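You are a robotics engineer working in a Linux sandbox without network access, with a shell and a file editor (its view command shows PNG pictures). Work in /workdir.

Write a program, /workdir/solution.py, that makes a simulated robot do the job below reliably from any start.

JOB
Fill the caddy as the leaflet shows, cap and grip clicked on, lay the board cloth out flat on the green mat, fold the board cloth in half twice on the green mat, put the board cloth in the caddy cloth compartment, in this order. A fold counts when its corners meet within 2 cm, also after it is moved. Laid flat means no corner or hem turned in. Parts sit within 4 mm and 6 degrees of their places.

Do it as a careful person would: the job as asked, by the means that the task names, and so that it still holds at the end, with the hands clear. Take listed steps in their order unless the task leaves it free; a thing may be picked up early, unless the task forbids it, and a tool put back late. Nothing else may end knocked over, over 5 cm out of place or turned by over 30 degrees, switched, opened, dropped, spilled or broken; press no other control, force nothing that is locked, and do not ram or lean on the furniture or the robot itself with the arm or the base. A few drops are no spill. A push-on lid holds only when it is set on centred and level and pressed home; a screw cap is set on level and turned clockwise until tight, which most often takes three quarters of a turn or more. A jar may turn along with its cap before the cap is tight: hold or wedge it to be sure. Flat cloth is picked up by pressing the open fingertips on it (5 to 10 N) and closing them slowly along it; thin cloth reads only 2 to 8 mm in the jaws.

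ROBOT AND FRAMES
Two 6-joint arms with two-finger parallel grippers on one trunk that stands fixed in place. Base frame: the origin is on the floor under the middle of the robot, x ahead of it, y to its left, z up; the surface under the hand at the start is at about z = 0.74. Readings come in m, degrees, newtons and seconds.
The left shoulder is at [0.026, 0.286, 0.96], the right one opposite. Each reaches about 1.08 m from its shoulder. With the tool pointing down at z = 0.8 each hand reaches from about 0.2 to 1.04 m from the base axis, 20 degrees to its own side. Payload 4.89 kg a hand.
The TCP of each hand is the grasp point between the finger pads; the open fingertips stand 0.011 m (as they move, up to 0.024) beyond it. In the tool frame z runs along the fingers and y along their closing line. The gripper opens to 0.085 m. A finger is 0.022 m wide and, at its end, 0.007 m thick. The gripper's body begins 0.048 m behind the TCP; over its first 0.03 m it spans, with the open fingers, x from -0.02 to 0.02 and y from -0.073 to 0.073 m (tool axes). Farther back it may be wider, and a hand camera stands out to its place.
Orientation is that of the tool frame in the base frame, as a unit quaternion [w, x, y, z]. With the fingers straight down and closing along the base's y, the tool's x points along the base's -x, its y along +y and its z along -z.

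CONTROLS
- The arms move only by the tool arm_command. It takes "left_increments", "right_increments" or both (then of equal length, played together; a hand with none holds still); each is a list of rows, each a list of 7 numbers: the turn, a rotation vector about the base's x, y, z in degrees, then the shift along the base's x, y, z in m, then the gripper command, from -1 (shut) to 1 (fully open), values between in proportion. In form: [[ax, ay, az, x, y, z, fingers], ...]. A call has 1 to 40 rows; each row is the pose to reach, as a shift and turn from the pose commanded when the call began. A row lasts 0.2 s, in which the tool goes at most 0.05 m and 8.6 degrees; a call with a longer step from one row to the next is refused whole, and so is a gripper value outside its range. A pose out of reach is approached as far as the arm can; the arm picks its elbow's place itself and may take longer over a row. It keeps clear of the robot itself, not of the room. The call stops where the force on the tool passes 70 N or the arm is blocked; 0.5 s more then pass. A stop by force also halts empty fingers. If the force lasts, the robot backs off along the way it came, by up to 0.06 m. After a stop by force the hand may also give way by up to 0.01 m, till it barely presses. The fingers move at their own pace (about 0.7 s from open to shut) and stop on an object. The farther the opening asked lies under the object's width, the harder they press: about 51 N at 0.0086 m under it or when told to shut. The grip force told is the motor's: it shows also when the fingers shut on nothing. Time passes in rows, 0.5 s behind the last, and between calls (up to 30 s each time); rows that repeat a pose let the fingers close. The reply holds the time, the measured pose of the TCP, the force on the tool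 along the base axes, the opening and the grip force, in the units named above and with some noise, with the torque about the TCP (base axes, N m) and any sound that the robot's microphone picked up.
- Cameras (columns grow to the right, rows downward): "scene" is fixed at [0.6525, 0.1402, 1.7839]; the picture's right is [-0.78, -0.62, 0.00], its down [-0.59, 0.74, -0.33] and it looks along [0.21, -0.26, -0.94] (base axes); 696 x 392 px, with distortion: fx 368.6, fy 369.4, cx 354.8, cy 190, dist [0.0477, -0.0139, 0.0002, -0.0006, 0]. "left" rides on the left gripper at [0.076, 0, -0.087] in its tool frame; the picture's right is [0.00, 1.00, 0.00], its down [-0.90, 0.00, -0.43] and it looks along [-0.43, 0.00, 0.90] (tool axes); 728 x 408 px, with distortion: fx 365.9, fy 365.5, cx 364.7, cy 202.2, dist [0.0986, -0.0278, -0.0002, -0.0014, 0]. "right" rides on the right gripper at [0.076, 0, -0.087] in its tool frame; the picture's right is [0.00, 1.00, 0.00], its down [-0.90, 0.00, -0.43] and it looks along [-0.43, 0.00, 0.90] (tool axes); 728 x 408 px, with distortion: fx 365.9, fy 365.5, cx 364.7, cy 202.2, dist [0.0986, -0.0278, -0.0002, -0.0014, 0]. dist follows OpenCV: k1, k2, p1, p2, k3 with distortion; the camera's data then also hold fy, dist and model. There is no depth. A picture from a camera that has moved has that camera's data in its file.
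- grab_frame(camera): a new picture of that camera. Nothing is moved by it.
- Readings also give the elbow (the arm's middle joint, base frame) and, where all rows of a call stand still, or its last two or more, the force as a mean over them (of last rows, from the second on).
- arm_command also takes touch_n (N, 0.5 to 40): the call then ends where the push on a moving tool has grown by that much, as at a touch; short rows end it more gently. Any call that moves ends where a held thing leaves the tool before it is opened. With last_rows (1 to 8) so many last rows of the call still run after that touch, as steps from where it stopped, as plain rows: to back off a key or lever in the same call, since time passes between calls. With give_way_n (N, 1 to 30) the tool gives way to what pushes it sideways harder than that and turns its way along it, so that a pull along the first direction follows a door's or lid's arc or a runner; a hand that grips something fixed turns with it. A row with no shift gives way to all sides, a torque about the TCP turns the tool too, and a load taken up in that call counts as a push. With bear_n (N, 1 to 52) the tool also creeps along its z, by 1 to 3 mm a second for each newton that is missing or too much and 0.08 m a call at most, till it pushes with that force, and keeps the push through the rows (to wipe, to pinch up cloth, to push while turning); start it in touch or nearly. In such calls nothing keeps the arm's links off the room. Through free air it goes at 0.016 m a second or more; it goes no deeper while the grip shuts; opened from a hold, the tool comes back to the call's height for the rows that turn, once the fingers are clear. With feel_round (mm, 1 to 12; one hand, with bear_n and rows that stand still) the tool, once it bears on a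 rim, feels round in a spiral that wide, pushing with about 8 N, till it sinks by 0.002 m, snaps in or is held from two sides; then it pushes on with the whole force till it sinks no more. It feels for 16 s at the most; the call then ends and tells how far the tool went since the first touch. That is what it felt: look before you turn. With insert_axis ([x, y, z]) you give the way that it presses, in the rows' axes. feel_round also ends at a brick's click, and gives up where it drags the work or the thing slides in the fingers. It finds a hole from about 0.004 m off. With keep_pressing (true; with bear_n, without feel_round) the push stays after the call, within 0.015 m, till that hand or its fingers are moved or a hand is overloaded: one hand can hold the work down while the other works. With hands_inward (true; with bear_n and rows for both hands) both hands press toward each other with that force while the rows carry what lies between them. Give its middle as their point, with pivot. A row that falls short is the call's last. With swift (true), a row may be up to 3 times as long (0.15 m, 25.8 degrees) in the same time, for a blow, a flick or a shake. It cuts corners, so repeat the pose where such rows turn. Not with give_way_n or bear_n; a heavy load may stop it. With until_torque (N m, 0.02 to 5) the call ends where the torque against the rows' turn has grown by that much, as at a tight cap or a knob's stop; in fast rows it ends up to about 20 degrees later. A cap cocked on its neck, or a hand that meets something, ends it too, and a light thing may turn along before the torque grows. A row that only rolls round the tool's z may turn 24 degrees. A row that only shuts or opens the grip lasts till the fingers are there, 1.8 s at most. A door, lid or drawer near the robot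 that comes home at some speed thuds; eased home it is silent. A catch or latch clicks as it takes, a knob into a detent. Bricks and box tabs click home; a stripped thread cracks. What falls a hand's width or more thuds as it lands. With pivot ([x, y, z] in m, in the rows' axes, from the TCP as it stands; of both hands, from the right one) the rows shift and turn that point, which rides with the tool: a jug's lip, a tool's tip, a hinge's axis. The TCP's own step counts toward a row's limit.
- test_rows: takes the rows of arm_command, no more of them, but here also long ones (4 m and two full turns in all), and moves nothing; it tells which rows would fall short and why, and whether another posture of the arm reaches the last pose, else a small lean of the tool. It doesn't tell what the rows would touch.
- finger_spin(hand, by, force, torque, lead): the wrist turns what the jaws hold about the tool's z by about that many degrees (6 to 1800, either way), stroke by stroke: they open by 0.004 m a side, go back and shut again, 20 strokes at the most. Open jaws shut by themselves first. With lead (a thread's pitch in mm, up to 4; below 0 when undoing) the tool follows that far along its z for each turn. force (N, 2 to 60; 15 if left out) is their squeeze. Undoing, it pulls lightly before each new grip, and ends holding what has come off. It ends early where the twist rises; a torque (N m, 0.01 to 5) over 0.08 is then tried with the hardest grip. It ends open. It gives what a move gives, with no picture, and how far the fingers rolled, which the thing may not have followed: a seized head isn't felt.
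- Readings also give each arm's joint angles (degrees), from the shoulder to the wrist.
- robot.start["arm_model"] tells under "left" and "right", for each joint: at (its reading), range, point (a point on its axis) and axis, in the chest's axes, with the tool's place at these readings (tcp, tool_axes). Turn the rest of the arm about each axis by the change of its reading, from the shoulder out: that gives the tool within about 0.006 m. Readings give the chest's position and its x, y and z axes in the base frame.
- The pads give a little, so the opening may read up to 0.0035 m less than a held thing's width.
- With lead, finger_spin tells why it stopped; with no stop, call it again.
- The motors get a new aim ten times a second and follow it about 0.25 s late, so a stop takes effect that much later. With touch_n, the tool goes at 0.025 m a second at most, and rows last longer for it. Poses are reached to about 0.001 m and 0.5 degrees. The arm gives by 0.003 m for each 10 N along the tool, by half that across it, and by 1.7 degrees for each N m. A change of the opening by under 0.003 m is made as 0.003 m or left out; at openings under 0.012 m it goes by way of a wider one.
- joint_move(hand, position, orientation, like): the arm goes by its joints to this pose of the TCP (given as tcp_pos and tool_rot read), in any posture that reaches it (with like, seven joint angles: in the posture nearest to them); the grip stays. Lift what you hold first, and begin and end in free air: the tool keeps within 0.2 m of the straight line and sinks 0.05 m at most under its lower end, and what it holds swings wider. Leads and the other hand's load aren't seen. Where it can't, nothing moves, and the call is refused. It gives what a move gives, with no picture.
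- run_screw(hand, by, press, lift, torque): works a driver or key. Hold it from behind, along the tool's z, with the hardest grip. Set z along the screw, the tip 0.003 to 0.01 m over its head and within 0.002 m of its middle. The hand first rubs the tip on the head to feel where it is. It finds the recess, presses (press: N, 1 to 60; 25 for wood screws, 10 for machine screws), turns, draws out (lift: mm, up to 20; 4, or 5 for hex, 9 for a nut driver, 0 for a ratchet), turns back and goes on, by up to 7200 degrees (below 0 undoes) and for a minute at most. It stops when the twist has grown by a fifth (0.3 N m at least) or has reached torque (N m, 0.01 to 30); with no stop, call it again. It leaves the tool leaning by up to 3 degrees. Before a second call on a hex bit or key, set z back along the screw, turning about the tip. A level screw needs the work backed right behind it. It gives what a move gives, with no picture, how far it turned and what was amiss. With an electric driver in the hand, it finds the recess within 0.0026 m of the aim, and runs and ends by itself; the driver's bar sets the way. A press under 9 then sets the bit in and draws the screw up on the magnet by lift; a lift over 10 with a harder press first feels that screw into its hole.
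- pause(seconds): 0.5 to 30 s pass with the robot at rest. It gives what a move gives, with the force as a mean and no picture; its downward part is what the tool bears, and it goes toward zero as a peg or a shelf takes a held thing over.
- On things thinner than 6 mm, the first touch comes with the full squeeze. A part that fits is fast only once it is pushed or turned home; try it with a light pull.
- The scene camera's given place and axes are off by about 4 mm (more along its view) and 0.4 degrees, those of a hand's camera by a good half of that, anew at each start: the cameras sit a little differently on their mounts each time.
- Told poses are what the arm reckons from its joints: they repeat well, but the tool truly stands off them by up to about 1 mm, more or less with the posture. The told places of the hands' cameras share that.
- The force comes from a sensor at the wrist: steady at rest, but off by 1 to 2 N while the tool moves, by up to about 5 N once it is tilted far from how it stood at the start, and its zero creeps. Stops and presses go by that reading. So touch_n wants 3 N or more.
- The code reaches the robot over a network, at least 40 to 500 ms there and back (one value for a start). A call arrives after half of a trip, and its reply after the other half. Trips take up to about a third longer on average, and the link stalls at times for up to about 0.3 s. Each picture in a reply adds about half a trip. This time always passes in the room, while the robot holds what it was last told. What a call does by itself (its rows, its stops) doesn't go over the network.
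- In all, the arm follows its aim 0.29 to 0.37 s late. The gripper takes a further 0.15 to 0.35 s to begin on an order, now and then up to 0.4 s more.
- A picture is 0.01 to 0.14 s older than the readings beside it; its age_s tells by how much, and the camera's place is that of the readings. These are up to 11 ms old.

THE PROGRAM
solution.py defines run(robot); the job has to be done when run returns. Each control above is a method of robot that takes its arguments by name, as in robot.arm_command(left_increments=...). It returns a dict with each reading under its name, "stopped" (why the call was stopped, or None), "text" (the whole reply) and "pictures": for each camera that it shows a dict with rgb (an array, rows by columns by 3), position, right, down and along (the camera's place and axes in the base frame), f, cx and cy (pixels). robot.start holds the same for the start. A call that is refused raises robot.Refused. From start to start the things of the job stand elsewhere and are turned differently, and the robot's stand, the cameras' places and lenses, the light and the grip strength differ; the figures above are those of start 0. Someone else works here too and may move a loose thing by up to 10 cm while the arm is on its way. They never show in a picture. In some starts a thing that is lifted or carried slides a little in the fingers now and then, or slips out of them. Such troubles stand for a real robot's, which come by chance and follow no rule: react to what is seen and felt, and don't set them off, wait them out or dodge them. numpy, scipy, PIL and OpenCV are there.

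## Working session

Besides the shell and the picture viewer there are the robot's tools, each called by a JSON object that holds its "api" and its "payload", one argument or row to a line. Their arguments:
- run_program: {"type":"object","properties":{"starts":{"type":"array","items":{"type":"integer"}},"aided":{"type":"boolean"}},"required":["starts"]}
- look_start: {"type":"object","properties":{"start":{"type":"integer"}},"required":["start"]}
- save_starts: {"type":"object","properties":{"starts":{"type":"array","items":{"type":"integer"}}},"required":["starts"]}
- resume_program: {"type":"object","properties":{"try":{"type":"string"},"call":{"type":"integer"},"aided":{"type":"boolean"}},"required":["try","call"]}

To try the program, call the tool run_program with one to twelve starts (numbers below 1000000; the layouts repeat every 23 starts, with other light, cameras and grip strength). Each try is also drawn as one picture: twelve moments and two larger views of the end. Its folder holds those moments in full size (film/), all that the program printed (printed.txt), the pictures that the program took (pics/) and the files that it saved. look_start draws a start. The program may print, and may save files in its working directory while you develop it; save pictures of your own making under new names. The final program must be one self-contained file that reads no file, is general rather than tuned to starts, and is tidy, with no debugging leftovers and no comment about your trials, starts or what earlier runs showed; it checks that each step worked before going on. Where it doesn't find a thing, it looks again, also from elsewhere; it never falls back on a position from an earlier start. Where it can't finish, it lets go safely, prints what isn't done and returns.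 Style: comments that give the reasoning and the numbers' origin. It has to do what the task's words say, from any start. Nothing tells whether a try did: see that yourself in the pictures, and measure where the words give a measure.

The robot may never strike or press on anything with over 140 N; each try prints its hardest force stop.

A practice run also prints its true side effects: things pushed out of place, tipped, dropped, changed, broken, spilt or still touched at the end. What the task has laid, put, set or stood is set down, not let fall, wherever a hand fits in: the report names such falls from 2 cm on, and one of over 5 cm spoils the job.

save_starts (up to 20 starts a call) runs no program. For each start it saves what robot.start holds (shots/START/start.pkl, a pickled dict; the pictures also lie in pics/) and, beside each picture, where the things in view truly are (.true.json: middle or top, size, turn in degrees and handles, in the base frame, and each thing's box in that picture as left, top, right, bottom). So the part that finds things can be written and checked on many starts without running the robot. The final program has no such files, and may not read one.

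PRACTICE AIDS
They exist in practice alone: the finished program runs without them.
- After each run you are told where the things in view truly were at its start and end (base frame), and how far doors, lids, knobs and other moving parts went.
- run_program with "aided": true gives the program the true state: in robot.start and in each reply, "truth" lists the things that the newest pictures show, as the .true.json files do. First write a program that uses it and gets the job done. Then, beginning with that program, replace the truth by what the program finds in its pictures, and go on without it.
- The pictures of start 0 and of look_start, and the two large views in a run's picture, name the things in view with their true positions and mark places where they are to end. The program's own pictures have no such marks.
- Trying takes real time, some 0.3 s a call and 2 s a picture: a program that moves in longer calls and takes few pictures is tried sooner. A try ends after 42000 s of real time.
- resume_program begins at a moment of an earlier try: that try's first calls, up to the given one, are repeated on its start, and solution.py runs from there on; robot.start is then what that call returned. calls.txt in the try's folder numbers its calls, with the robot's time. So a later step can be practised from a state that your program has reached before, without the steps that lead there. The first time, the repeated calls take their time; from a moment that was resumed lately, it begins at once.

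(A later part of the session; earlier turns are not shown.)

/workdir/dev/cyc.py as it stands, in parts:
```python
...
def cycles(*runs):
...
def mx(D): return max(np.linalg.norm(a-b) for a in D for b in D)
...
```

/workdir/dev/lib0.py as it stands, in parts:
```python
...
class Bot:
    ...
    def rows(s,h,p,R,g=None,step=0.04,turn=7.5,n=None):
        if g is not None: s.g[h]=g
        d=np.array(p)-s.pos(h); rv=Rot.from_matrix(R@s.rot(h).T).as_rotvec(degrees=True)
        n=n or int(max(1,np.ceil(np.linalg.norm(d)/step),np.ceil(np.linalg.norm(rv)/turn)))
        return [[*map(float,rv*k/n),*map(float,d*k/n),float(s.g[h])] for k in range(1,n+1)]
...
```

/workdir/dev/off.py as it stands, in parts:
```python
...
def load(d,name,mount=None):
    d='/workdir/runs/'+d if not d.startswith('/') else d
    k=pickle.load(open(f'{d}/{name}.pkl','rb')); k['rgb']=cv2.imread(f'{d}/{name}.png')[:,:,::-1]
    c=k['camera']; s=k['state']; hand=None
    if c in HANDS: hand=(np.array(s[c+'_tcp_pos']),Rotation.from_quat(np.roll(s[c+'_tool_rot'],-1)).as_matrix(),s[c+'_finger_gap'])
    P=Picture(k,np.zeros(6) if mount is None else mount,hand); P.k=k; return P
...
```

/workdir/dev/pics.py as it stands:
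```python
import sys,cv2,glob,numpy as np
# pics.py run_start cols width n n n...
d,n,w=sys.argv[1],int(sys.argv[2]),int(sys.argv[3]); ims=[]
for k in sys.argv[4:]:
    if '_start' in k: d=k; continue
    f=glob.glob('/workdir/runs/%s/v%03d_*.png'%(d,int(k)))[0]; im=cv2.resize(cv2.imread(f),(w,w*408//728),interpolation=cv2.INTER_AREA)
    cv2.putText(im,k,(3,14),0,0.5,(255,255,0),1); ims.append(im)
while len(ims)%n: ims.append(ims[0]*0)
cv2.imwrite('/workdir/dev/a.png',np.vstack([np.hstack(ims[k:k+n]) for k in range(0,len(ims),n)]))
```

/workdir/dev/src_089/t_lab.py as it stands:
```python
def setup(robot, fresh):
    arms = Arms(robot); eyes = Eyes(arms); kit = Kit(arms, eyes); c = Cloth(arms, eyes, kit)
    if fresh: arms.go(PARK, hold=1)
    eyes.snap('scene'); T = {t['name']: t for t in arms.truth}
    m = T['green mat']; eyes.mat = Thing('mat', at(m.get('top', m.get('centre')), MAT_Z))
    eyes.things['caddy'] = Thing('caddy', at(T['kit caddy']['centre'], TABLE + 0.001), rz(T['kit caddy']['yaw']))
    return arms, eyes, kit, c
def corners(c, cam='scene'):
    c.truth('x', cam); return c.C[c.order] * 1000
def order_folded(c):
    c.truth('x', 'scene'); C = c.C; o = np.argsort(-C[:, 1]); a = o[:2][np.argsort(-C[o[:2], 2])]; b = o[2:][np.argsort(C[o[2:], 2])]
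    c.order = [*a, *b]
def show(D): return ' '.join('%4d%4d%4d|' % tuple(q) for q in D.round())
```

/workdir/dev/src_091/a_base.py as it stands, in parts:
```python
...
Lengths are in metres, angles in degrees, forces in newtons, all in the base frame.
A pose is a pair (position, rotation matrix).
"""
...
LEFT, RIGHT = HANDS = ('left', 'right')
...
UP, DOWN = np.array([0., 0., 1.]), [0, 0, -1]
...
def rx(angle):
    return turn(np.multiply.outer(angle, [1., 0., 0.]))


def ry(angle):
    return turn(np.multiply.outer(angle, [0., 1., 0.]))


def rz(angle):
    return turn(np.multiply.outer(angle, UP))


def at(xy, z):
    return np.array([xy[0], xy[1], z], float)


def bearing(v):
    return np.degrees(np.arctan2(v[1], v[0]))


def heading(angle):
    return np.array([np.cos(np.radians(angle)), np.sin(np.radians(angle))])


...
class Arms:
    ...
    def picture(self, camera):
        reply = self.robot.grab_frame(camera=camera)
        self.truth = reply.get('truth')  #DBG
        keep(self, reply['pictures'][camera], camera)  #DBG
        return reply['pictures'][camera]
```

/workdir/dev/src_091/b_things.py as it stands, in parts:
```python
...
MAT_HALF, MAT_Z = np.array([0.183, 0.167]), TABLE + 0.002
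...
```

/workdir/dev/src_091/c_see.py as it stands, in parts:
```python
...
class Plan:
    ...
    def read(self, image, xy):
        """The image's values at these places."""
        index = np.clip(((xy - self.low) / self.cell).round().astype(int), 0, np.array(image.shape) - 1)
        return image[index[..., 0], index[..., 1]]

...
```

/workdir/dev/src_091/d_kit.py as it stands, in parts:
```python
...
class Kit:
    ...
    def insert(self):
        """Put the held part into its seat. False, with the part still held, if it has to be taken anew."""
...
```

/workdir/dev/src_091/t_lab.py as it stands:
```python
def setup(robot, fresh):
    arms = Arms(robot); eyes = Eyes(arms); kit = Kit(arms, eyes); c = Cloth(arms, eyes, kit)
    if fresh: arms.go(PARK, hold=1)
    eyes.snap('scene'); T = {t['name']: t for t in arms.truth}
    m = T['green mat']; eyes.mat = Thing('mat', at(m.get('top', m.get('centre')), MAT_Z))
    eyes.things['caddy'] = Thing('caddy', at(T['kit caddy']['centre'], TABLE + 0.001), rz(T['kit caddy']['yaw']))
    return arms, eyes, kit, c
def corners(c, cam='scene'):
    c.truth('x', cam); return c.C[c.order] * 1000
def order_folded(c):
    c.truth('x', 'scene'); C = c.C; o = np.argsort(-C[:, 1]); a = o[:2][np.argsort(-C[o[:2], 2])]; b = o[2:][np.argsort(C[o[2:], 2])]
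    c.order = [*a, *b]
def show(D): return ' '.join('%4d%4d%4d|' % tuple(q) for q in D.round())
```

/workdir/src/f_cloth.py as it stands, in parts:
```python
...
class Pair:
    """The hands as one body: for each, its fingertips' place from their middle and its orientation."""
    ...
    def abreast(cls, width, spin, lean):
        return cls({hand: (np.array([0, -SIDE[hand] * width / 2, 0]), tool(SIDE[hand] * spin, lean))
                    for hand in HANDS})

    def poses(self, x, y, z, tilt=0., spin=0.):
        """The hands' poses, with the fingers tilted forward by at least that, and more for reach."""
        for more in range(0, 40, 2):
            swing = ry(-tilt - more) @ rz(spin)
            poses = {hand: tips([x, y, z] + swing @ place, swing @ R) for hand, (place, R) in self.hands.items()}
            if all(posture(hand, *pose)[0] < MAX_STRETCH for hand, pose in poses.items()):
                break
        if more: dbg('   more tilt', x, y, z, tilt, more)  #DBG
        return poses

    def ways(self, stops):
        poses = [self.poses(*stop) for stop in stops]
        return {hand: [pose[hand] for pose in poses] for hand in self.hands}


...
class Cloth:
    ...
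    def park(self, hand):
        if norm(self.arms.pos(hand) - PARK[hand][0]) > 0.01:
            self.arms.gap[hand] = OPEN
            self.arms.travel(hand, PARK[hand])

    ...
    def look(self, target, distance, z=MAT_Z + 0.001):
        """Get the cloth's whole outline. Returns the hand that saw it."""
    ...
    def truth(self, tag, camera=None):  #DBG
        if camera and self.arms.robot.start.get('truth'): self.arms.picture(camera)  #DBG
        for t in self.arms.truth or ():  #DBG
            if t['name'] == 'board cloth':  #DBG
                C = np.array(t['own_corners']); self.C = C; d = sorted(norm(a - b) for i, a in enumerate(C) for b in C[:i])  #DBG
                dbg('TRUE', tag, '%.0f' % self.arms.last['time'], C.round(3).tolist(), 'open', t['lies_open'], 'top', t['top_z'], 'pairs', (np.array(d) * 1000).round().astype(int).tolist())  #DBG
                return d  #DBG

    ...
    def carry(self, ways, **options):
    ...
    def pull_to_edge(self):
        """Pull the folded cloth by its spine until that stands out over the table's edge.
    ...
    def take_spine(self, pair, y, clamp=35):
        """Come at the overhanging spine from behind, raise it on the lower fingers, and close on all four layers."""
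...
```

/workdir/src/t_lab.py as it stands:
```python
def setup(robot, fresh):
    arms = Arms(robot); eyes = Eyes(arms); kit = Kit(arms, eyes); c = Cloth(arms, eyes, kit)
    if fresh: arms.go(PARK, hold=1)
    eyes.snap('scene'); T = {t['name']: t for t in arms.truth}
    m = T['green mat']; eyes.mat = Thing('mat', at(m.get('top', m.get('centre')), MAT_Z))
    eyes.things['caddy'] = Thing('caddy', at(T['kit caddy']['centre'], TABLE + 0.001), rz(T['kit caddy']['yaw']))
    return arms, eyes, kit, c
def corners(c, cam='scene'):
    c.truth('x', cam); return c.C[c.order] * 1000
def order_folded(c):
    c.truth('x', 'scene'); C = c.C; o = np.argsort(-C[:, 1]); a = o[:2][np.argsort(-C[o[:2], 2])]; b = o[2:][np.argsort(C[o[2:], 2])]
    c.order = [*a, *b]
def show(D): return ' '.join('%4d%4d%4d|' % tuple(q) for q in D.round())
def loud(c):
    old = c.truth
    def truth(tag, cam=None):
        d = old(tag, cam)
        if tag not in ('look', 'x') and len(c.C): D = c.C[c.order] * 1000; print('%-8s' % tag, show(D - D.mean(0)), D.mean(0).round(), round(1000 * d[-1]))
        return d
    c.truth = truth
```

View /workdir/dev/a.png

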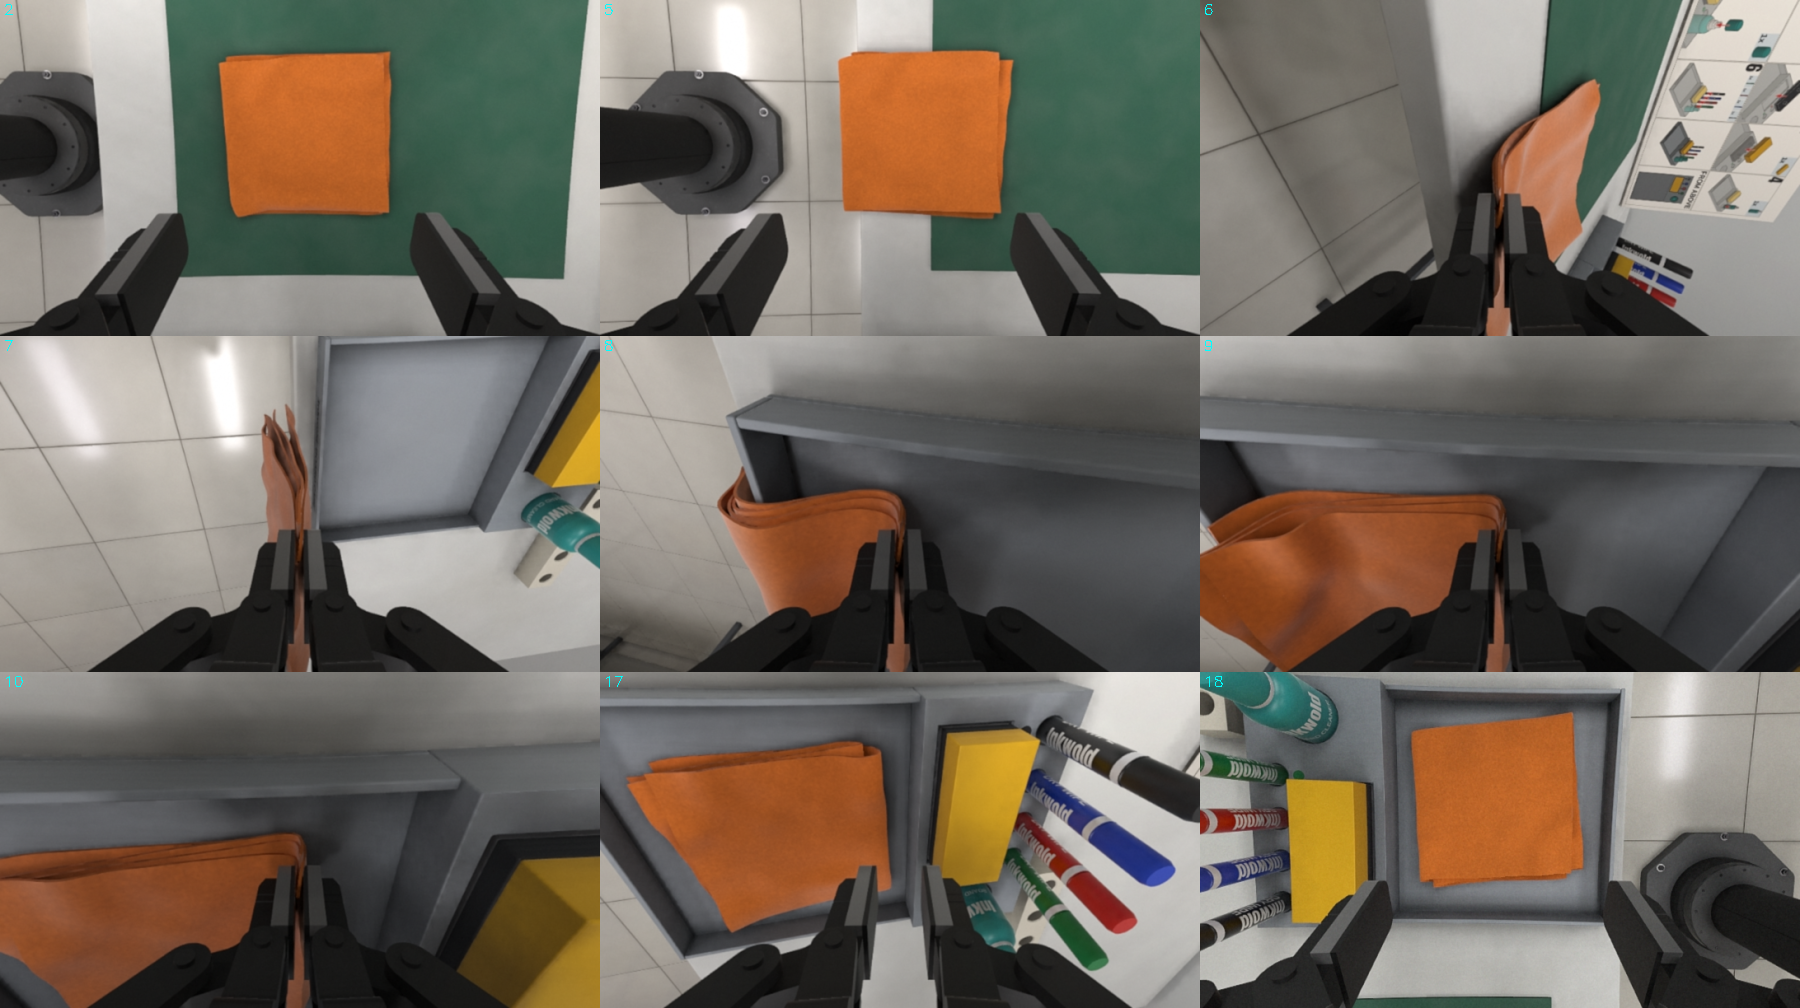

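```bash
cd /workdir; cat dev/cyc.py dev/cy2.py; python3 dev/cy2.py 093 | head -150
```

```text
import sys,glob,re,ast,numpy as np
np.set_printoptions(linewidth=200,suppress=True)
def cycles(*runs):
    out=[]
    for run in runs:
      for d in sorted(glob.glob('/workdir/runs/%s_start*'%run)):
        try: L=open(d+'/log.txt').read().split('\n')
        except FileNotFoundError: continue
        last=None; c=None; pic=None
        for l in L:
            if l.startswith('  pic'): pic=l.split()[1]
            m=re.match(r'TRUE (\w+) (\d+) (\[\[.*\]\]) open',l)
            if m:
                C=np.array(ast.literal_eval(m[3])); tag=m[1]
                if tag=='look': last=C
                elif c is not None and not c.get('end'):
                    c[tag]=C[c['order']]*1000; c.setdefault('all',[]).append((tag,c[tag])); c['t1']=int(m[2]); c['pic_'+tag]=pic
            if l.startswith('FLAT') and last is not None:
                q=last-last.mean(0); f=lambda sx,sy:int(np.argmax(q[:,0]*sx+q[:,1]*sy))
                o=[f(1,1),f(-1,1),f(-1,-1),f(1,-1)]
                c=dict(id=d.split('/')[-1].replace('_start','_'),dir=d,t=int(l.split()[1]),order=o,flat=last[o]*1000,strips=[],P={},notes=[]); out.append(c)
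            if c is None or c.get('end'): continue
            if l.startswith('  strip'): c['strips'].append(round(1000*float(l.split()[-1])))
            if l.startswith('PICK'): c['P'][l.split()[1]]=l.split()[2].rstrip('0') if '.' in l else l.split()[2]
            if l.startswith(('  scooped','  faces')): c['g_'+l.split()[0]]=[round(1000*float(x),1) for x in re.findall(r'[\d.]+',l.split(']')[0])]
            if l.startswith(('  ridge','  regrip')): c.setdefault('g_ridge',[]).append(round(1000*float(l.split()[1]),1))
            if l.startswith('LOST'): c['notes'].append('LOST')
            m=re.match(r'(FOLD2|STOWED|EDGE2) \d+ est (\d+) \[(.*?)\] \[(.*?)\]',l)
            if m: c['est_'+m[1]]=(int(m[2]),list(map(int,m[3].split())),list(map(int,m[4].split())))
            if l.startswith(('SPOILT','ACCEPTED')): c['end']=l.split()[0]
    return out
def mx(D): return max(np.linalg.norm(a-b) for a in D for b in D)
def rel(D): return ' '.join('%4d%4d%4d |'%tuple(q) for q in (D-D.mean(0)).round())
if __name__=='__main__':
    for c in cycles(*sys.argv[1:]):
        f=c.get('fold1'); 
        print(c['id'],c['t'],'f1',None if f is None else round(max(np.linalg.norm(f[0]-f[1]),np.linalg.norm(f[2]-f[3]))),c['strips'],
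          *['%s %d%s'%(k[0]+k[-1],round(mx(c[k])),'(%d)'%c['est_'+k][0] if 'est_'+k in c else '') for k in ('FOLD2','scooped','edge','STOWED') if k in c],*c['notes'],c.get('end','')[:3])
import sys; sys.path.insert(0,'/workdir/dev')
from cyc import *
for c in cycles(*sys.argv[1:]):
    f=c.get('fold1'); P=c['P']
    print(c['id'][4:],c['t'],'f1',None if f is None else round(max(np.linalg.norm(f[0]-f[1]),np.linalg.norm(f[2]-f[3]))),c['strips'],c.get('g_ridge'),*P.values(),*c['notes'],c.get('end','')[:3])
    for k,D in c.get('all',[]):
        if k in ('FOLD2','edge','STOWED'):
            print('  %-6s'%k,rel(D).replace(' |','|'),round(mx(D)),*c.get('est_'+k,''),*((c.get('g_scooped'),c.get('g_faces')) if k=='edge' else ''))
108 753 f1 10 [0, 6] [2.4, 3.6] 40 0.018 7 LOST SPO
  FOLD2   -16  -6  -3|    8   4  -2|    6   2   0|    2   2   6| 26 11 [-6, 5, 8] [154, 150]
108 1152 f1 8 [0, 6] [2.4, 3.6] 40 0.018 2 LOST SPO
  FOLD2    -6   0  -8|    4   3  -4|    3  -3   6|   -2   1   6| 17 18 [-5, 5, 17] [154, 149]
109 575 f1 7 [0, 0, 0, 4] [4.4, 4.7] 40 0.018 7 0.008 SPO
  FOLD2    -6   1  -3|    2  -2   0|    4  -1   2|   -1   1   2| 11 10 [-6, 7, 3] [153, 148]
  edge     -3   2  -4|    3  -2   0|    4  -3   2|   -5   2   2| 10 [2.1, 2.9] [3.1, 3.1]
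  STOWED  -21   4  -6|    0  -1   4|   15  -5  -2|    6   2   5| 37 13 [-10, 8, 5] [158, 154]
109 1132 f1 5 [0, 8] [4.7, 5.7] 40 0.018 2 LOST SPO
  FOLD2    -4   0  -4|    0  -1  -3|    6  -1   0|   -2   2   7| 12 12 [-9, 7, 4] [153, 150]
111 602 f1 5 [0, 0, 10] [2.4, 3.6] 40 0.022 7 0.008 SPO
  FOLD2    -8   2  -1|    8  -4  -1|    9  -2   0|   -9   2   2| 19 20 [-19, 6, 1] [162, 150]
  edge     -7   5  -1|    9  -5  -1|    8  -4   0|   -9   3   2| 20 [6.0, 4.4] [3.6, 3.2]
  STOWED  -14   6   0|    3  -5   0|   13  -4   0|   -1   4   2| 29 17 [-14, 10, 2] [163, 153]
111 1197 f1 14 [0, 4, 6] [2.4, 3.6] 40 0.018 7 0. SPO
  FOLD2    -6   3  -8|    3  -3  -3|    6   2   0|   -4  -1  11| 20 12 [12, -1, 3] [154, 148]
  edge     -5   4  -9|    5  -4  -2|    9   0   0|  -10   0  11| 22 [2.0, 2.7] [4.0, 3.6]
  STOWED  -12  11  -6|    6  -5  -3|   10  -4  -1|   -4  -3  11| 27 21 [-15, 6, 13] [162, 160]
112 704 f1 10 [] None SPO
112 826 f1 7 [0, 4] [4.4, 3.9] 40 0.018 7 0.008 SPO
  FOLD2   -12   2  -2|    6  -2  -2|    4  -2   0|    2   1   4| 17 7 [-6, 4, 3] [155, 150]
  edge     -8   2  -2|    8  -6   0|    7  -4   1|   -8   8   2| 21 [2.3, 3.7] [3.2, 3.2]
  STOWED  -51 -22  -3|    8   5  -3|   22   1  -3|   20  17  10| 82 25 [-6, 22, 8] [158, 155]
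113 540 f1 4 [0, 8] [2.7, 3.5] 40 0.018 7 0.008 ACC
  FOLD2    -6  -1  -2|    3   0  -2|    5   1   0|   -2   0   4| 11 10 [-9, 3, 2] [154, 151]
  edge     -5  -1  -2|    3   0  -2|    5   1   0|   -3   1   4| 10 [8.5, 2.5] [4.5, 2.7]
  STOWED   -9  -4  -1|    1  -3  -1|    7   4  -1|    2   2   4| 18 7 [-7, 1, 2] [154, 153]
114 654 f1 7 [0, 6] [3.2, 4.0] 40 0.022 7 0.008 ACC
  FOLD2    -4  -1  -2|    2   0  -1|    4   1   1|   -2  -1   3| 9 8 [-7, 3, 2] [154, 149]
  edge     -1   0  -3|    2   0  -1|    4  -1   1|   -4   0   3| 8 [6.0, 3.2] [3.6, 4.4]
  STOWED  -24   4  -2|   10   1  -2|   12  -3  -2|    3  -1   5| 37 10 [-8, 3, 6] [152, 149]
114 1353 f1 21 [0, 6] [2.4, 3.6] 40 0.018 2 LOST SPO
  FOLD2    -4  -2  -6|    4  -4  -6|    3   6   0|   -2   0  12| 20 13 [-6, -4, 10] [156, 149]
117 728 f1 20 [0, 8] [2.3, 3.6] 40 0.018 7 0. ACC
  FOLD2    -1   0  -8|    5   1  -7|   -4  -6   7|    1   5   8| 18 11 [-7, 7, 5] [154, 151]
  edge      2  -1  -8|    4   2  -6|   -6  -7   7|    0   5   8| 18 [4.3, 3.2] [4.3, 3.2]
  STOWED    0   0  -7|    3   4  -5|   -7  -8   6|    4   4   6| 19 3 [0, 2, 0] [153, 149]
117 1495 f1 14 [0, 8] [2.9, 3.6] 40 0.018 7 0. ACC
  FOLD2   -13  -1 -10|    8   3  -5|    2  -3   4|    2   1  10| 25 22 [-8, 13, 16] [154, 150]
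  edge    -11 -10  -6|    4   4  -4|    5   1   4|    3   5   6| 24 [2.3, 3.2] [4.3, 3.2]
  STOWED  -19  -7  -6|    6   5  -8|    5  -1   4|    9   4  10| 34 3 [2, 1, 2] [153, 151]
118 492 f1 4 [0, 0, 4] [2.3, 3.5] 40 0.018 2 0.008 ACC
  FOLD2    -5   0  -1|    4  -2  -1|    4   2   0|   -2  -2   3| 9 9 [-8, 2, 1] [155, 151]
  edge     -4   4  -2|    6  -2  -2|    4  -2   0|   -6   0   3| 14 [2.0, 3.5] [3.5, 3.2]
  STOWED  -10   5  -2|    2   1  -2|    6  -3  -1|    2  -3   5| 18 14 [10, -8, 4] [157, 152]
118 993 f1 9 [] None SPO
118 1116 f1 4 [0, 4] [2.3, 3.5] 40 0.018 2 LOST SPO
  FOLD2    -5   0  -2|    2   2   0|    5  -2   1|   -1   0   2| 11 10 [-8, 6, 2] [155, 150]
118 1442 f1 16 [0, 5] [2.0, 3.5] 40 SPO
  FOLD2   -20   9  -5|   10  -6  -5|   16  -7  -3|   -6   3  12| 39 28 [-26, 10, 6] [165, 151]
126 537 f1 4 [0, 4] [2.4, 3.6] 40 0.022 2 0. SPO
  FOLD2    -4  -8  -2|    4  -2  -2|    2   8   0|   -2   2   4| 17 8 [-4, -6, 4] [153, 144]
  edge     -4  -4  -2|    6  -3  -2|    5   3   2|   -7   4   4| 16 [3.2, 4.8] [3.2, 3.6]
  STOWED  -10   3  -3|    5  -4  -3|    7   0   2|   -3   1   5| 18 11 [-10, 5, 2] [160, 154]
126 1369 f1 31 [0, 5] [5.6, 4.3] 40 0.022 7 0.008 SPO
  FOLD2     0   1 -10|    8   7  -8|  -12 -12   8|    4   5  10| 31 13 [-7, 5, 10] [152, 148]
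  edge      0   6  -8|   12   4 -10|   -8 -16   8|   -4   6  10| 33 [4.3, 3.2] [3.2, 3.6]
  STOWED    2  11 -12|   12  10 -11|  -16 -27   0|    3   6  23| 48 27 [-11, -3, 25] [152, 153]
128 535 f1 6 [0, 4, 4, 4] [0.0, 0.0] 40 SPO
128 936 f1 13 [4] [1.5, 3.2] 40 0.022 7 0. SPO
  FOLD2   -22 -12  -2|   10  -2  -2|    7   8  -2|    4   5   8| 35 7 [-6, 3, 2] [153, 149]
  edge    -18 -10  -2|   12  -5  -2|   10   4  -2|   -3  11   7| 31 [2.9, 2.9] [3.6, 2.9]
  STOWED  -46 -32  -1|   18   4  -2|   20   8  -1|    8  20   4| 78 17 [-10, 13, 3] [158, 157]
```

```bash
cd /workdir; head -30 dev/curl.py; echo ....; head -30 dev/curl3.py; grep -l "bear_n=[2-5][0-9]" runs/*/solution.py | sed 's/_start.*//' | uniq | tr '\n' ' '; grep -ho "def [a-z_]*\(iron\|press\|flatten\|pat\|fling\|swing\)[a-z_]*" runs/*/solution.py | sort | uniq -c; grep -l swift runs/*/solution.py | head
```

```text
import sys,glob,re,ast,numpy as np
for d in sorted(glob.glob('/workdir/runs/%s_start*'%sys.argv[1])):
    try: L=open(d+'/log.txt').read().split('\n')
    except FileNotFoundError: continue
    hist=[[] for _ in range(4)]; C=None; pend=[]; op=None; done=False
    for l in L:
        m=re.match(r'TRUE look (\d+) (\[\[.*\]\]) open ([\d.]+)',l)
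        if m:
            for k,dist,h,s in pend: hist[k].append('%s%s%d%s'%(op,h[0],dist*1000,s))
            pend=[]; C=np.array(ast.literal_eval(m[2])); t=m[1]; op='?'
            A=sum(C[i-1,0]*C[i,1]-C[i,0]*C[i-1,1] for i in range(4))/2; face='+' if A>0.015 else '-' if A<-0.015 else '~'
        if l.startswith('  pinched') and C is not None:
            for h,p,g in ast.literal_eval(l[10:]):
                dist=np.linalg.norm(C[:,:2]-p[:2],axis=1); k=dist.argmin()
                if dist[k]<0.07 and g>0.001: pend.append((k,dist[k],h,face))
        if l.startswith('OPEN'): op='O'
        if l.startswith('SHAKE'): op='S'
        if l.startswith('HANG'): op='E' if float(l.split()[1])>0.29 else 'H'
        if l.startswith('FLAT') and not done:
            c=C-C.mean(0); f=lambda sx,sy:int(np.argmax(c[:,0]*sx+c[:,1]*sy)); done=True
            print(d[-11:],t,face,' | '.join('%s z%2d %s'%(n,1000*(C[k,2]-0.742)+0.5,' '.join(hist[k])) for n,k in zip(['FL','NL','NR','FR'],[f(1,1),f(-1,1),f(-1,-1),f(1,-1)])))
....
import sys,glob,re,ast,numpy as np
for d in sorted(glob.glob('/workdir/runs/%s_start*'%sys.argv[1])):
    try: L=open(d+'/log.txt').read().split('\n')
    except FileNotFoundError: continue
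    seq=[];act='';
    for l in L:
        if l.startswith(('HANG','DRAW','SHAKE','OPEN','SPOILT')): act=l[0:2]
        m=re.match(r'TRUE look (\d+) (\[\[.*\]\]) open',l)
        if m and act: seq.append((act,np.array(ast.literal_eval(m[2])))); act=''
        if l.startswith('FLAT'):
            c=seq[-1][1]-seq[-1][1].mean(0); f=lambda sx,sy:int(np.argmax(c[:,0]*sx+c[:,1]*sy))
            o=[f(1,1),f(-1,1),f(-1,-1),f(1,-1)]
            print(d[-7:],' '.join('%s%s'%(a,str(((C[o,2]-0.742)*1000).round().astype(int).tolist()).replace(' ','')) for a,C in seq[-5:])); seq=[]
runs/041     188 def patches
    188 def press
    161 def press_on_top
```

```bash
cd /workdir; cat dev/cp.py; cat dev/seq.py; python3 dev/seq.py 093
```

```text
import sys; sys.path.insert(0,'/workdir/dev')
from cyc import *
import cv2
# cp.py RUN width tags(comma) start:t ...
run,w,tags=sys.argv[1],int(sys.argv[2]),sys.argv[3].split(',')
C=cycles(run); rows=[]
for a in sys.argv[4:]:
    s,t=a.split(':'); c=[c for c in C if c['id'].endswith('_'+s) and c['t']==int(t)][0]; row=[]
    for g in tags:
        if 'pic_'+g in c:
            im=cv2.resize(cv2.imread(c['dir']+'/'+c['pic_'+g]+'.png'),(w,w*408//728),interpolation=cv2.INTER_AREA)
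        else: im=np.zeros((w*408//728,w,3),np.uint8)
        cv2.putText(im,a+' '+g,(3,14),0,0.5,(255,255,0),1); row.append(im)
    rows.append(np.hstack(row))
cv2.imwrite('/workdir/dev/a.png',np.vstack(rows))
import sys,glob,re
for d in sorted(glob.glob('/workdir/runs/%s_start*'%sys.argv[1])):
    s=''
    for l in open(d+'/log.txt'):
        m=re.match(r'TRUE look (\d+) .* open ([\d.]+)',l)
        if m: s+='%d '%round(100*float(m[2]))
        for k,v in (('HANG','H'),('DRAW','D'),('SHAKE','S'),('OPEN OUT','O'),('spoilt','!'),('FLAT','\n   FLAT'),('SMOOTH','M'),('TUG','T'),('UNTUCK','U')):
            if l.startswith(k): s+=v+(l.split()[1]+' ' if k=='FLAT' else 'e' if k=='HANG' and float(l.split()[1])>0.29 else '')
    print(d[-7:],s)
tart108 26 !30 S42 He48 48 H77 77 H77 77 D100 H79 79 D100 
   FLAT753 52 27 27 27 S40 H39 He43 43 H76 76 D100 
   FLAT1152 52 26 27 27 S36 S33 S33 S29 S27 
tart109 19 O35 S36 S45 H62 H76 76 D100 
   FLAT575 51 26 26 27 27 S22 S25 S26 S40 H46 46 H71 71 D100 
   FLAT1132 51 27 26 26 !26 S38 H40 H42 H44 
tart111 22 O61 H74 H76 76 D100 
   FLAT602 51 27 27 27 27 S26 S34 S36 He56 H!56 H76 76 D99 
   FLAT1197 51 25 26 28 28 S36 
tart112 21 O23 S33 S32 He43 H75 H78 78 H79 79 D100 
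   FLAT704 51 51 H79 79 D100 
   FLAT826 51 26 27 28 28 S27 S32 S37 He47 47 H!49 49 H!25 S31 S34 He43 43 H47 
tart113 21 O50 H83 H77 77 D99 
   FLAT540 52 27 25 27 27 S28 S25 S30 S35 S41 H38 S33 He!33 33 S31 S28 S29 S44 H49 He45 H40 S32 S30 S30 
tart114 20 O19 S37 He48 H78 H76 76 D100 
   FLAT654 51 27 27 26 26 S33 S28 S32 S31 S37 H51 H76 76 H!76 76 H76 76 D100 
   FLAT1353 50 27 26 26 
tart117 23 O54 H65 H70 H67 H73 H74 74 H80 80 H78 78 D100 100 
   FLAT728 50 26 26 26 26 S23 S20 S34 S34 S54 H43 H63 H68 H75 75 H77 77 H77 77 D98 98 
   FLAT1495 51 27 26 27 27 
tart118 26 O63 H74 H78 78 D100 
   FLAT492 52 28 26 26 26 S29 S38 H49 H73 73 H79 79 D100 
   FLAT993 52 52 H79 79 D100 
   FLAT1116 51 27 26 S52 H69 H77 77 D99 
   FLAT1442 51 28 28 
tart121 20 O59 S27 S40 H47 H73 73 H78 78 D100 100 H79 79 D98 H77 77 D98 98 H77 77 D98 98 S44 H!45 H74 H77 77 D100 100 H77 77 D100 100 H78 78 D99 H76 76 D98 98 S23 S30 
tart122 
tart126 23 O62 H71 H77 77 D99 
   FLAT537 51 25 26 26 26 S28 S37 S37 H42 42 H60 H!37 37 S27 S32 S51 H53 H74 H76 76 D100 
   FLAT1369 51 26 26 26 26 
tart128 19 O54 H62 H77 77 D100 
   FLAT535 52 50 H!36 S27 S23 S45 H57 H76 76 D99 
   FLAT936 52 26 27 27 27 S24 S16 S43 H32 S28 S31 S!20 20 S19 S32 
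```

```bash
cd /workdir; cat > dev/cv.py <<'EOF'
import sys; sys.path.insert(0,'/workdir/dev')
from cyc import *
import cv2,pickle
# cv.py RUN tags start:t ... : crops around the stack's corners; tag+n = n pictures later
run,tags=sys.argv[1],sys.argv[2].split(',')
C=cycles(run); rows=[]; S=int(__import__('os').environ.get('S',250))
def proj(P,X):
    d=X-np.array(P['position']); x=d@P['right']/(d@P['along']); y=d@P['down']/(d@P['along']); r=x*x+y*y; k=P['dist']; s=1+k[0]*r+k[1]*r*r
    return np.stack([P['cx']+P['f']*x*s,P['cy']+P['f']*y*s],-1),(d@P['along']).mean()
for a in sys.argv[3:]:
    s,t=a.split(':'); c=[c for c in C if c['id'].endswith('_'+s) and c['t']==int(t)][0]; row=[]
    for g in tags:
        g,_,n=g.partition('+')
        if 'pic_'+g not in c: row.append(np.zeros((S,S,3),np.uint8)); continue
        f=glob.glob(c['dir']+'/v%03d_*.png'%(int(c['pic_'+g][1:4])+int(n or 0)))[0]; im=cv2.imread(f); P=pickle.load(open(f[:-3]+'pkl','rb'))
        X=c[g]/1000
        if g=='fold1': X=X[:2] if len(row)==0 else X[2:]
        uv,z=proj(P,X); m=uv.mean(0); k=S/(0.09*P['f']/z)
        M=np.array([[k,0,S/2-k*m[0]],[0,k,S/2-k*m[1]]]); o=cv2.warpAffine(im,M,(S,S),flags=cv2.INTER_CUBIC)
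        for q,col in zip(uv,[(255,0,0),(255,255,0),(0,255,0),(255,255,255)]): cv2.circle(o,tuple(np.int32(M@[*q,1]).tolist()),2,col,-1)
        cv2.putText(o,a+' '+g,(3,14),0,0.45,(255,255,0),1); row.append(o)
    rows.append(np.hstack(row))
cv2.imwrite('/workdir/dev/a.png',np.vstack(rows))
EOF
python3 dev/cv.py 093 fold1,fold1,FOLD2,FOLD2+1,FOLD2+2 117:728 126:1369 108:753 114:1353 128:936
```

```text
(no output)
```

View /workdir/dev/a.png

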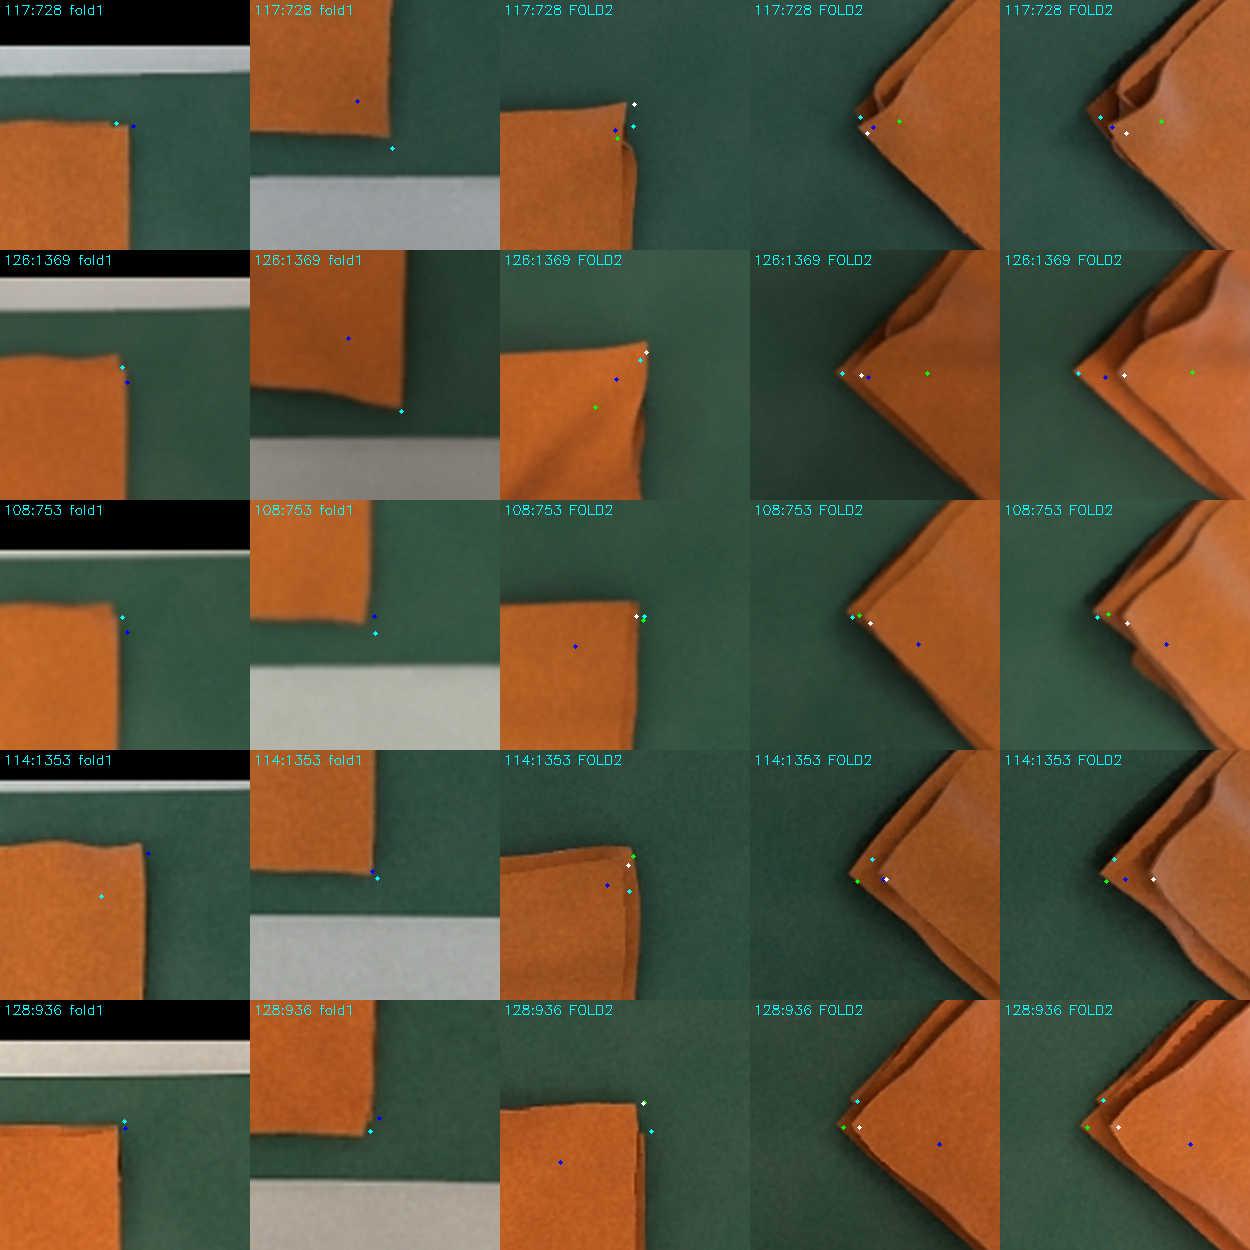

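```bash
cd /workdir; ls runs | sed 's/_start.*//' | uniq -c | awk '$1>5' | tail -12 | tr '\n' ' '; cat > dev/x.py <<'EOF'
import sys; sys.path.insert(0,'/workdir/dev')
from cyc import *
seen={}
for c in cycles(*sys.argv[1:]):
    n=seen[c['id']]=seen.get(c['id'],0)+1
    f=c.get('fold1')
    if f is None: continue
    a=(f[1]-f[0]).round().astype(int); b=(f[2]-f[3]).round().astype(int)
    print(c['id'],n,'z',(c['flat'][:,2]-742).round().astype(int),'L-U',a[:2],b[:2],'ok' if c['strips'] else 'REJ', ('Ua %s %d'%((c['FOLD2'][0]-c['FOLD2'][1])[:2].round().astype(int),mx(c['FOLD2']))) if 'FOLD2' in c else '')
EOF
python3 dev/x.py 091 093
```

```text
      8 072       8 073       6 074       6 076      12 077      12 078      10 079      12 080      12 085      12 086      12 091      12 093 091_100 1 z [1 1 1 4] L-U [-2  6] [2 7] ok Ua [-10  -2] 12
091_101 1 z [5 1 1 4] L-U [ 21 -13] [ -7 -10] REJ 
091_101 2 z [1 4 6 1] L-U [-6  3] [2 3] ok Ua [ -2 -13] 13
091_101 3 z [1 3 1 1] L-U [-6 -7] [-2 -5] REJ 
091_101 4 z [1 4 2 1] L-U [-2  1] [0 1] ok Ua [-30  -6] 34
091_102 1 z [1 1 1 4] L-U [-29 -16] [-4 -5] ok Ua [ 5 23] 36
091_102 2 z [1 2 1 2] L-U [-6 10] [2 5] ok Ua [-47 -35] 59
091_104 1 z [5 1 1 4] L-U [ 3 -3] [-5 -4] ok 
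091_104 2 z [8 1 3 1] L-U [-1  6] [1 5] ok Ua [-8  2] 10
091_104 3 z [1 6 1 1] L-U [-7  6] [13 16] REJ 
091_105 1 z [2 1 1 4] L-U [ 6 -3] [-2  0] ok Ua [-41 -85] 110
091_105 2 z [3 1 1 1] L-U [ 2 -5] [-4 -6] ok Ua [-14   6] 25
091_105 3 z [ 2 14  1  6] L-U [-1 -6] [ 1 -4] ok Ua [-7  4] 15
091_90 1 z [ 1  1 10  1] L-U [ 1 -1] [1 0] ok Ua [-9  1] 13
091_90 2 z [2 4 9 1] L-U [0 3] [-1  2] ok Ua [-9 -7] 18
091_90 3 z [1 1 8 8] L-U [-13 -24] [-15 -12] REJ 
091_90 4 z [5 1 4 5] L-U [ -8 -19] [ -9 -10] REJ 
091_91 1 z [1 1 2 2] L-U [ 1 -6] [-4 -6] ok Ua [-6 -2] 23
091_91 2 z [1 1 2 3] L-U [-5 -4] [-68  48] ok 
091_91 3 z [2 1 1 1] L-U [ 3 -7] [-4 -7] ok Ua [-14   2] 27
091_94 1 z [2 1 5 4] L-U [-9  7] [14 11] REJ 
091_94 2 z [ 1  1 10  1] L-U [ 2 -4] [-1 -3] ok Ua [-7  1] 16
091_94 3 z [4 4 4 1] L-U [-6  2] [1 3] ok Ua [-8  2] 10
091_95 1 z [1 1 1 1] L-U [ 1 -2] [ 2 -2] ok Ua [-16   3] 23
091_95 2 z [1 1 2 1] L-U [ 2 -3] [ 3 -3] ok Ua [-10   4] 13
091_97 1 z [ 1  1  5 11] L-U [-4  5] [2 3] ok 
091_97 2 z [1 1 5 8] L-U [-1  3] [1 3] ok Ua [-35   0] 35
091_98 1 z [1 1 1 1] L-U [-2  0] [3 3] ok Ua [-16   7] 17
091_99 1 z [ 1  1 10  1] L-U [-1  4] [2 2] ok Ua [-11  -2] 12
091_99 2 z [1 5 1 1] L-U [ 1 -1] [-3 -3] ok Ua [-10   0] 11
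091_99 3 z [1 4 6 1] L-U [-4  5] [2 3] ok 
093_108 1 z [1 1 2 7] L-U [-2  5] [1 3] ok Ua [-24 -10] 26
093_108 2 z [1 2 1 3] L-U [-3  7] [0 5] ok Ua [-10  -3] 16
093_109 1 z [4 6 6 1] L-U [ 2 -4] [-5 -2] ok Ua [-8  3] 11
093_109 2 z [1 1 1 7] L-U [1 0] [-2  0] ok Ua [-5  1] 11
093_111 1 z [1 1 1 1] L-U [ 1 -5] [-3 -2] ok Ua [-16   6] 18
093_111 2 z [ 2 10  2 11] L-U [ 1 -2] [ 5 -8] ok Ua [-9  6] 19
093_112 1 z [3 2 1 1] L-U [ 1 -8] [-4 -9] REJ 
093_112 2 z [1 2 7 2] L-U [-2  4] [0 7] ok Ua [-17   4] 17
093_113 1 z [1 1 1 2] L-U [3 1] [ 1 -2] ok Ua [-9 -1] 11
093_114 1 z [5 1 5 1] L-U [ 2 -5] [-2 -4] ok Ua [-6 -1] 8
093_114 2 z [3 1 6 8] L-U [-16 -14] [ 0 -1] ok Ua [-8  2] 20
093_117 1 z [2 1 1 5] L-U [-6  2] [-12  16] ok Ua [-6 -1] 18
093_117 2 z [1 5 1 7] L-U [2 4] [-8  9] ok Ua [-21  -4] 25
093_118 1 z [1 1 2 1] L-U [ 1 -4] [-3 -2] ok Ua [-9  2] 9
093_118 2 z [1 1 2 1] L-U [-7  6] [2 8] REJ 
093_118 3 z [1 4 3 1] L-U [ 3 -3] [ 0 -1] ok Ua [-7 -1] 10
093_118 4 z [ 3  1  1 11] L-U [-14   3] [ 0 -1] ok Ua [-30  15] 39
093_126 1 z [1 1 1 4] L-U [ 2 -3] [ 0 -3] ok Ua [-9 -6] 16
093_126 2 z [1 1 1 6] L-U [-2  5] [-18  24] ok Ua [-8 -6] 31
093_128 1 z [1 1 1 1] L-U [ 0 -5] [-5 -3] ok 
093_128 2 z [8 2 7 2] L-U [1 6] [4 3] ok Ua [-32 -10] 35
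```

```bash
cd /workdir; python3 - <<'EOF'
import re
p='src/f_cloth.py'; s=open(p).read()
s=s.replace('''    def poses(self, x, y, z, tilt=0., spin=0.):
        """The hands' poses, with the fingers tilted forward by at least that, and more for reach."""
        for more in range(0, 40, 2):
            swing = ry(-tilt - more) @ rz(spin)
''','''    def poses(self, x, y, z, tilt=0., spin=0., roll=0.):
        """The hands' poses, with the fingers tilted forward by at least that, and more for reach."""
        for more in range(0, 40, 2):
            swing = rz(spin) @ rx(roll) @ ry(-tilt - more) if roll else ry(-tilt - more) @ rz(spin)
''')
open(p,'w').write(s)
EOF
cat > src/t_x.py <<'EOF'
LAB = True
def pick(name, *values): return {'inside': 0.022, 'tilt': 7}.get(name, values[0])
def slanted(end, slant, stops):
    f, e = at(heading(-slant), 0), at(heading(90 - slant), 0); out = []
    for ahead, z, tilt, lying in stops:
        s = heading(slant)[0] * e + heading(slant)[1] * (heading(lying)[0] * UP - heading(lying)[1] * f)
        out.append((*(end + ahead * f[:2]), z, tilt, bearing(s) - 90, np.degrees(np.arcsin(s[2])) + 1e-6))
    return out
def run(robot):
    arms, eyes, kit, c = setup(robot, False); c.order = [1, 0, 3, 2]
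    eyes.mounts[LEFT] = np.array([0.0027,0.0015,0.0095,-0.179,-0.0528,-0.1461])
    c.look([0.77, 0.03], 0.3, MAT_Z + 0.004)
    c.pull_to_edge(); c.park(LEFT); loud(c)
    pair = Pair.abreast(0.118, 90, 11)
    c.take_spine(pair, c.seen.quad[:2, 1].mean() - 0.005, 55)
    for slant in (20, 32, 0):
        stops = slanted([0.70, 0.12], slant, [(0.2, 0.92, 20, 0), (0.195, 0.89, 20, 0), (0.14, 0.856, 20, 12), (0.085, 0.82, 30, 30), (0.033, 0.777, 40, 65), (0, 0.76, 45, 90)])
        c.carry(pair.ways([(0.78, 0.12, 0.93, 20), stops[0]]), step=0.02, hold=3); c.truth('hang', LEFT); arms.picture(RIGHT)
        for part in (stops[1:3], stops[3:4], stops[4:]):
            c.carry(pair.ways(part), step=0.015, hold=1); c.truth('lay%d' % slant, LEFT)
        arms.picture(RIGHT)
EOF
dev/b.sh t_lab.py t_x.py
```

```text
2312 ../solution.py
```

{"api": "resume_program", "payload": {
  "try": "089_start81",
  "call": 369,
  "aided": true
}}

```text
start 81: the program ran to its end; ended at 863 s after 55 calls; force stops 0; side effects: care cloth is still touched; picture: runs/096_start81/film.png
truly, at the start (base frame, m): kit caddy middle [0.853, -0.157, 0.76], turned 156.0 degrees; kit pen middle [0.945, -0.478, 0.812], turned -90.0 degrees; kit pen middle [0.945, -0.386, 0.812], turned -90.0 degrees; kit pen middle [0.945, -0.524, 0.812], turned -90.0 degrees; kit pen middle [0.945, -0.432, 0.812], turned -90.0 degrees; cleaner bottle middle [1.102, -0.404, 0.798], turned 13.0 degrees; eraser pad middle [0.718, -0.5, 0.751], turned -18.0 degrees; spray cap middle [0.838, -0.606, 0.755], turned 59.0 degrees; eraser grip middle [0.686, -0.398, 0.751], turned -14.0 degrees; board cloth middle [0.832, 0.259, 0.759], its own corners [[0.74, 0.218, 0.743], [0.835,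 0.244, 0.741], [0.939, 0.362, 0.741], [0.846, 0.171, 0.755]], 21% lying open; green mat top [0.835, 0.058, 0.742], turned -90.0 degrees; caddy cloth compartment top [0.874, -0.11, 0.746], turned 156.0 degrees
truly, at the end (base frame, m): kit caddy middle [0.755, -0.301, 0.758], turned -91.0 degrees; kit pen middle [0.89, -0.221, 0.812], turned 35.0 degrees; kit pen middle [0.89, -0.257, 0.812], turned 40.0 degrees; kit pen middle [0.889, -0.293, 0.812], turned 26.0 degrees; kit pen middle [0.888, -0.33, 0.812], turned 20.0 degrees; cleaner bottle middle [0.857, -0.377, 0.803], turned 136.0 degrees; eraser pad middle [0.837, -0.269, 0.782], turned 89.0 degrees; spray cap middle [0.857, -0.377, 0.851], turned -163.0 degrees; eraser grip middle [0.837, -0.269, 0.797], turned 89.0 degrees; board cloth middle [0.76, 0.121, 0.748], its own corners [[0.839, 0.182, 0.743], [0.824, 0.187, 0.743], [0.825, 0.194, 0.748], [0.84, 0.185, 0.749]], 27% lying open; green mat top [0.835, 0.058, 0.742], turned -90.0 degrees; caddy cloth compartment top [0.703, -0.301, 0.744], turned -91.0 degrees
  scooped [0.0033, 0.0033]
faces      -4  -2  -2|    6  -4  -2|    8  -2   2|   -8   8   2| [714.  90. 746.] 19
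hang       -6   0   5|   -8   1  -9|    2  -2  -8|   12   0  13| [926. 153. 819.] 30
lay20     -13   3   3|  -11   2  -8|   10  -4  -7|   15   0  13| [877. 169. 755.] 33
lay20     -20   3  -2|   -2   0  -2|   18  -5  -1|    4   3   4| [870. 173. 745.] 39
lay20      -7   0  -2|    6  -4  -2|    8  -2   4|   -7   6   2| [832. 186. 746.] 17
hang       -7   2   4|   -8   4  -9|    1   0  -8|   13  -6  13| [938. 120. 843.] 32
lay32     -10   2   4|   -2   2 -10|    2   0  -8|   10  -4  14| [886. 152. 778.] 27
lay32     -11   2   0|    4  -2  -6|    8  -2  -4|    0   2  11| [868. 163. 749.] 20
lay32      -7   0  -2|    7  -4  -2|    8  -2   4|   -7   6   2| [832. 184. 746.] 18
hang       -6   0   6|   -7  -6  -9|    2  -2  -7|   11   8  10| [899. 188. 787.] 30
lay0      -25   0   0|    9  -5   0|   14  -2   2|    1   8   0| [885. 186. 744.] 39
lay0      -22   0  -1|   10  -6  -1|   13  -2   2|   -1   7  -1| [881. 187. 744.] 35
lay0       -8   0  -3|    7  -5  -3|    8  -2   3|   -7   7   2| [832. 187. 746.] 19
```

```bash
cd /workdir; grep "pic\|more" runs/096_start81/log.txt | tr '\n' ' '; python3 dev/pics.py 096_start81 4 460 5 7 8 9 11 13 14 15 17 19 20 21
```

```text
  pic v001_scene 756.5000   pic v002_left 765.8000   pic v003_left 778.5000   pic v004_left 782.5000   pic v005_left 793.0000   pic v006_left 817.8000   pic v007_left 826.5000   pic v008_right 826.5000   pic v009_left 829.5000   pic v010_left 831.9000   pic v011_left 835.0000   pic v012_right 835.0000   pic v013_left 840.8000   pic v014_right 840.8000   pic v015_left 843.8000   pic v016_left 846.1000   pic v017_left 849.3000   pic v018_right 849.3000   pic v019_left 854.7000   pic v020_right 854.7000   pic v021_left 857.6000   pic v022_left 859.8000   pic v023_left 862.6000   pic v024_right 862.6000 
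```

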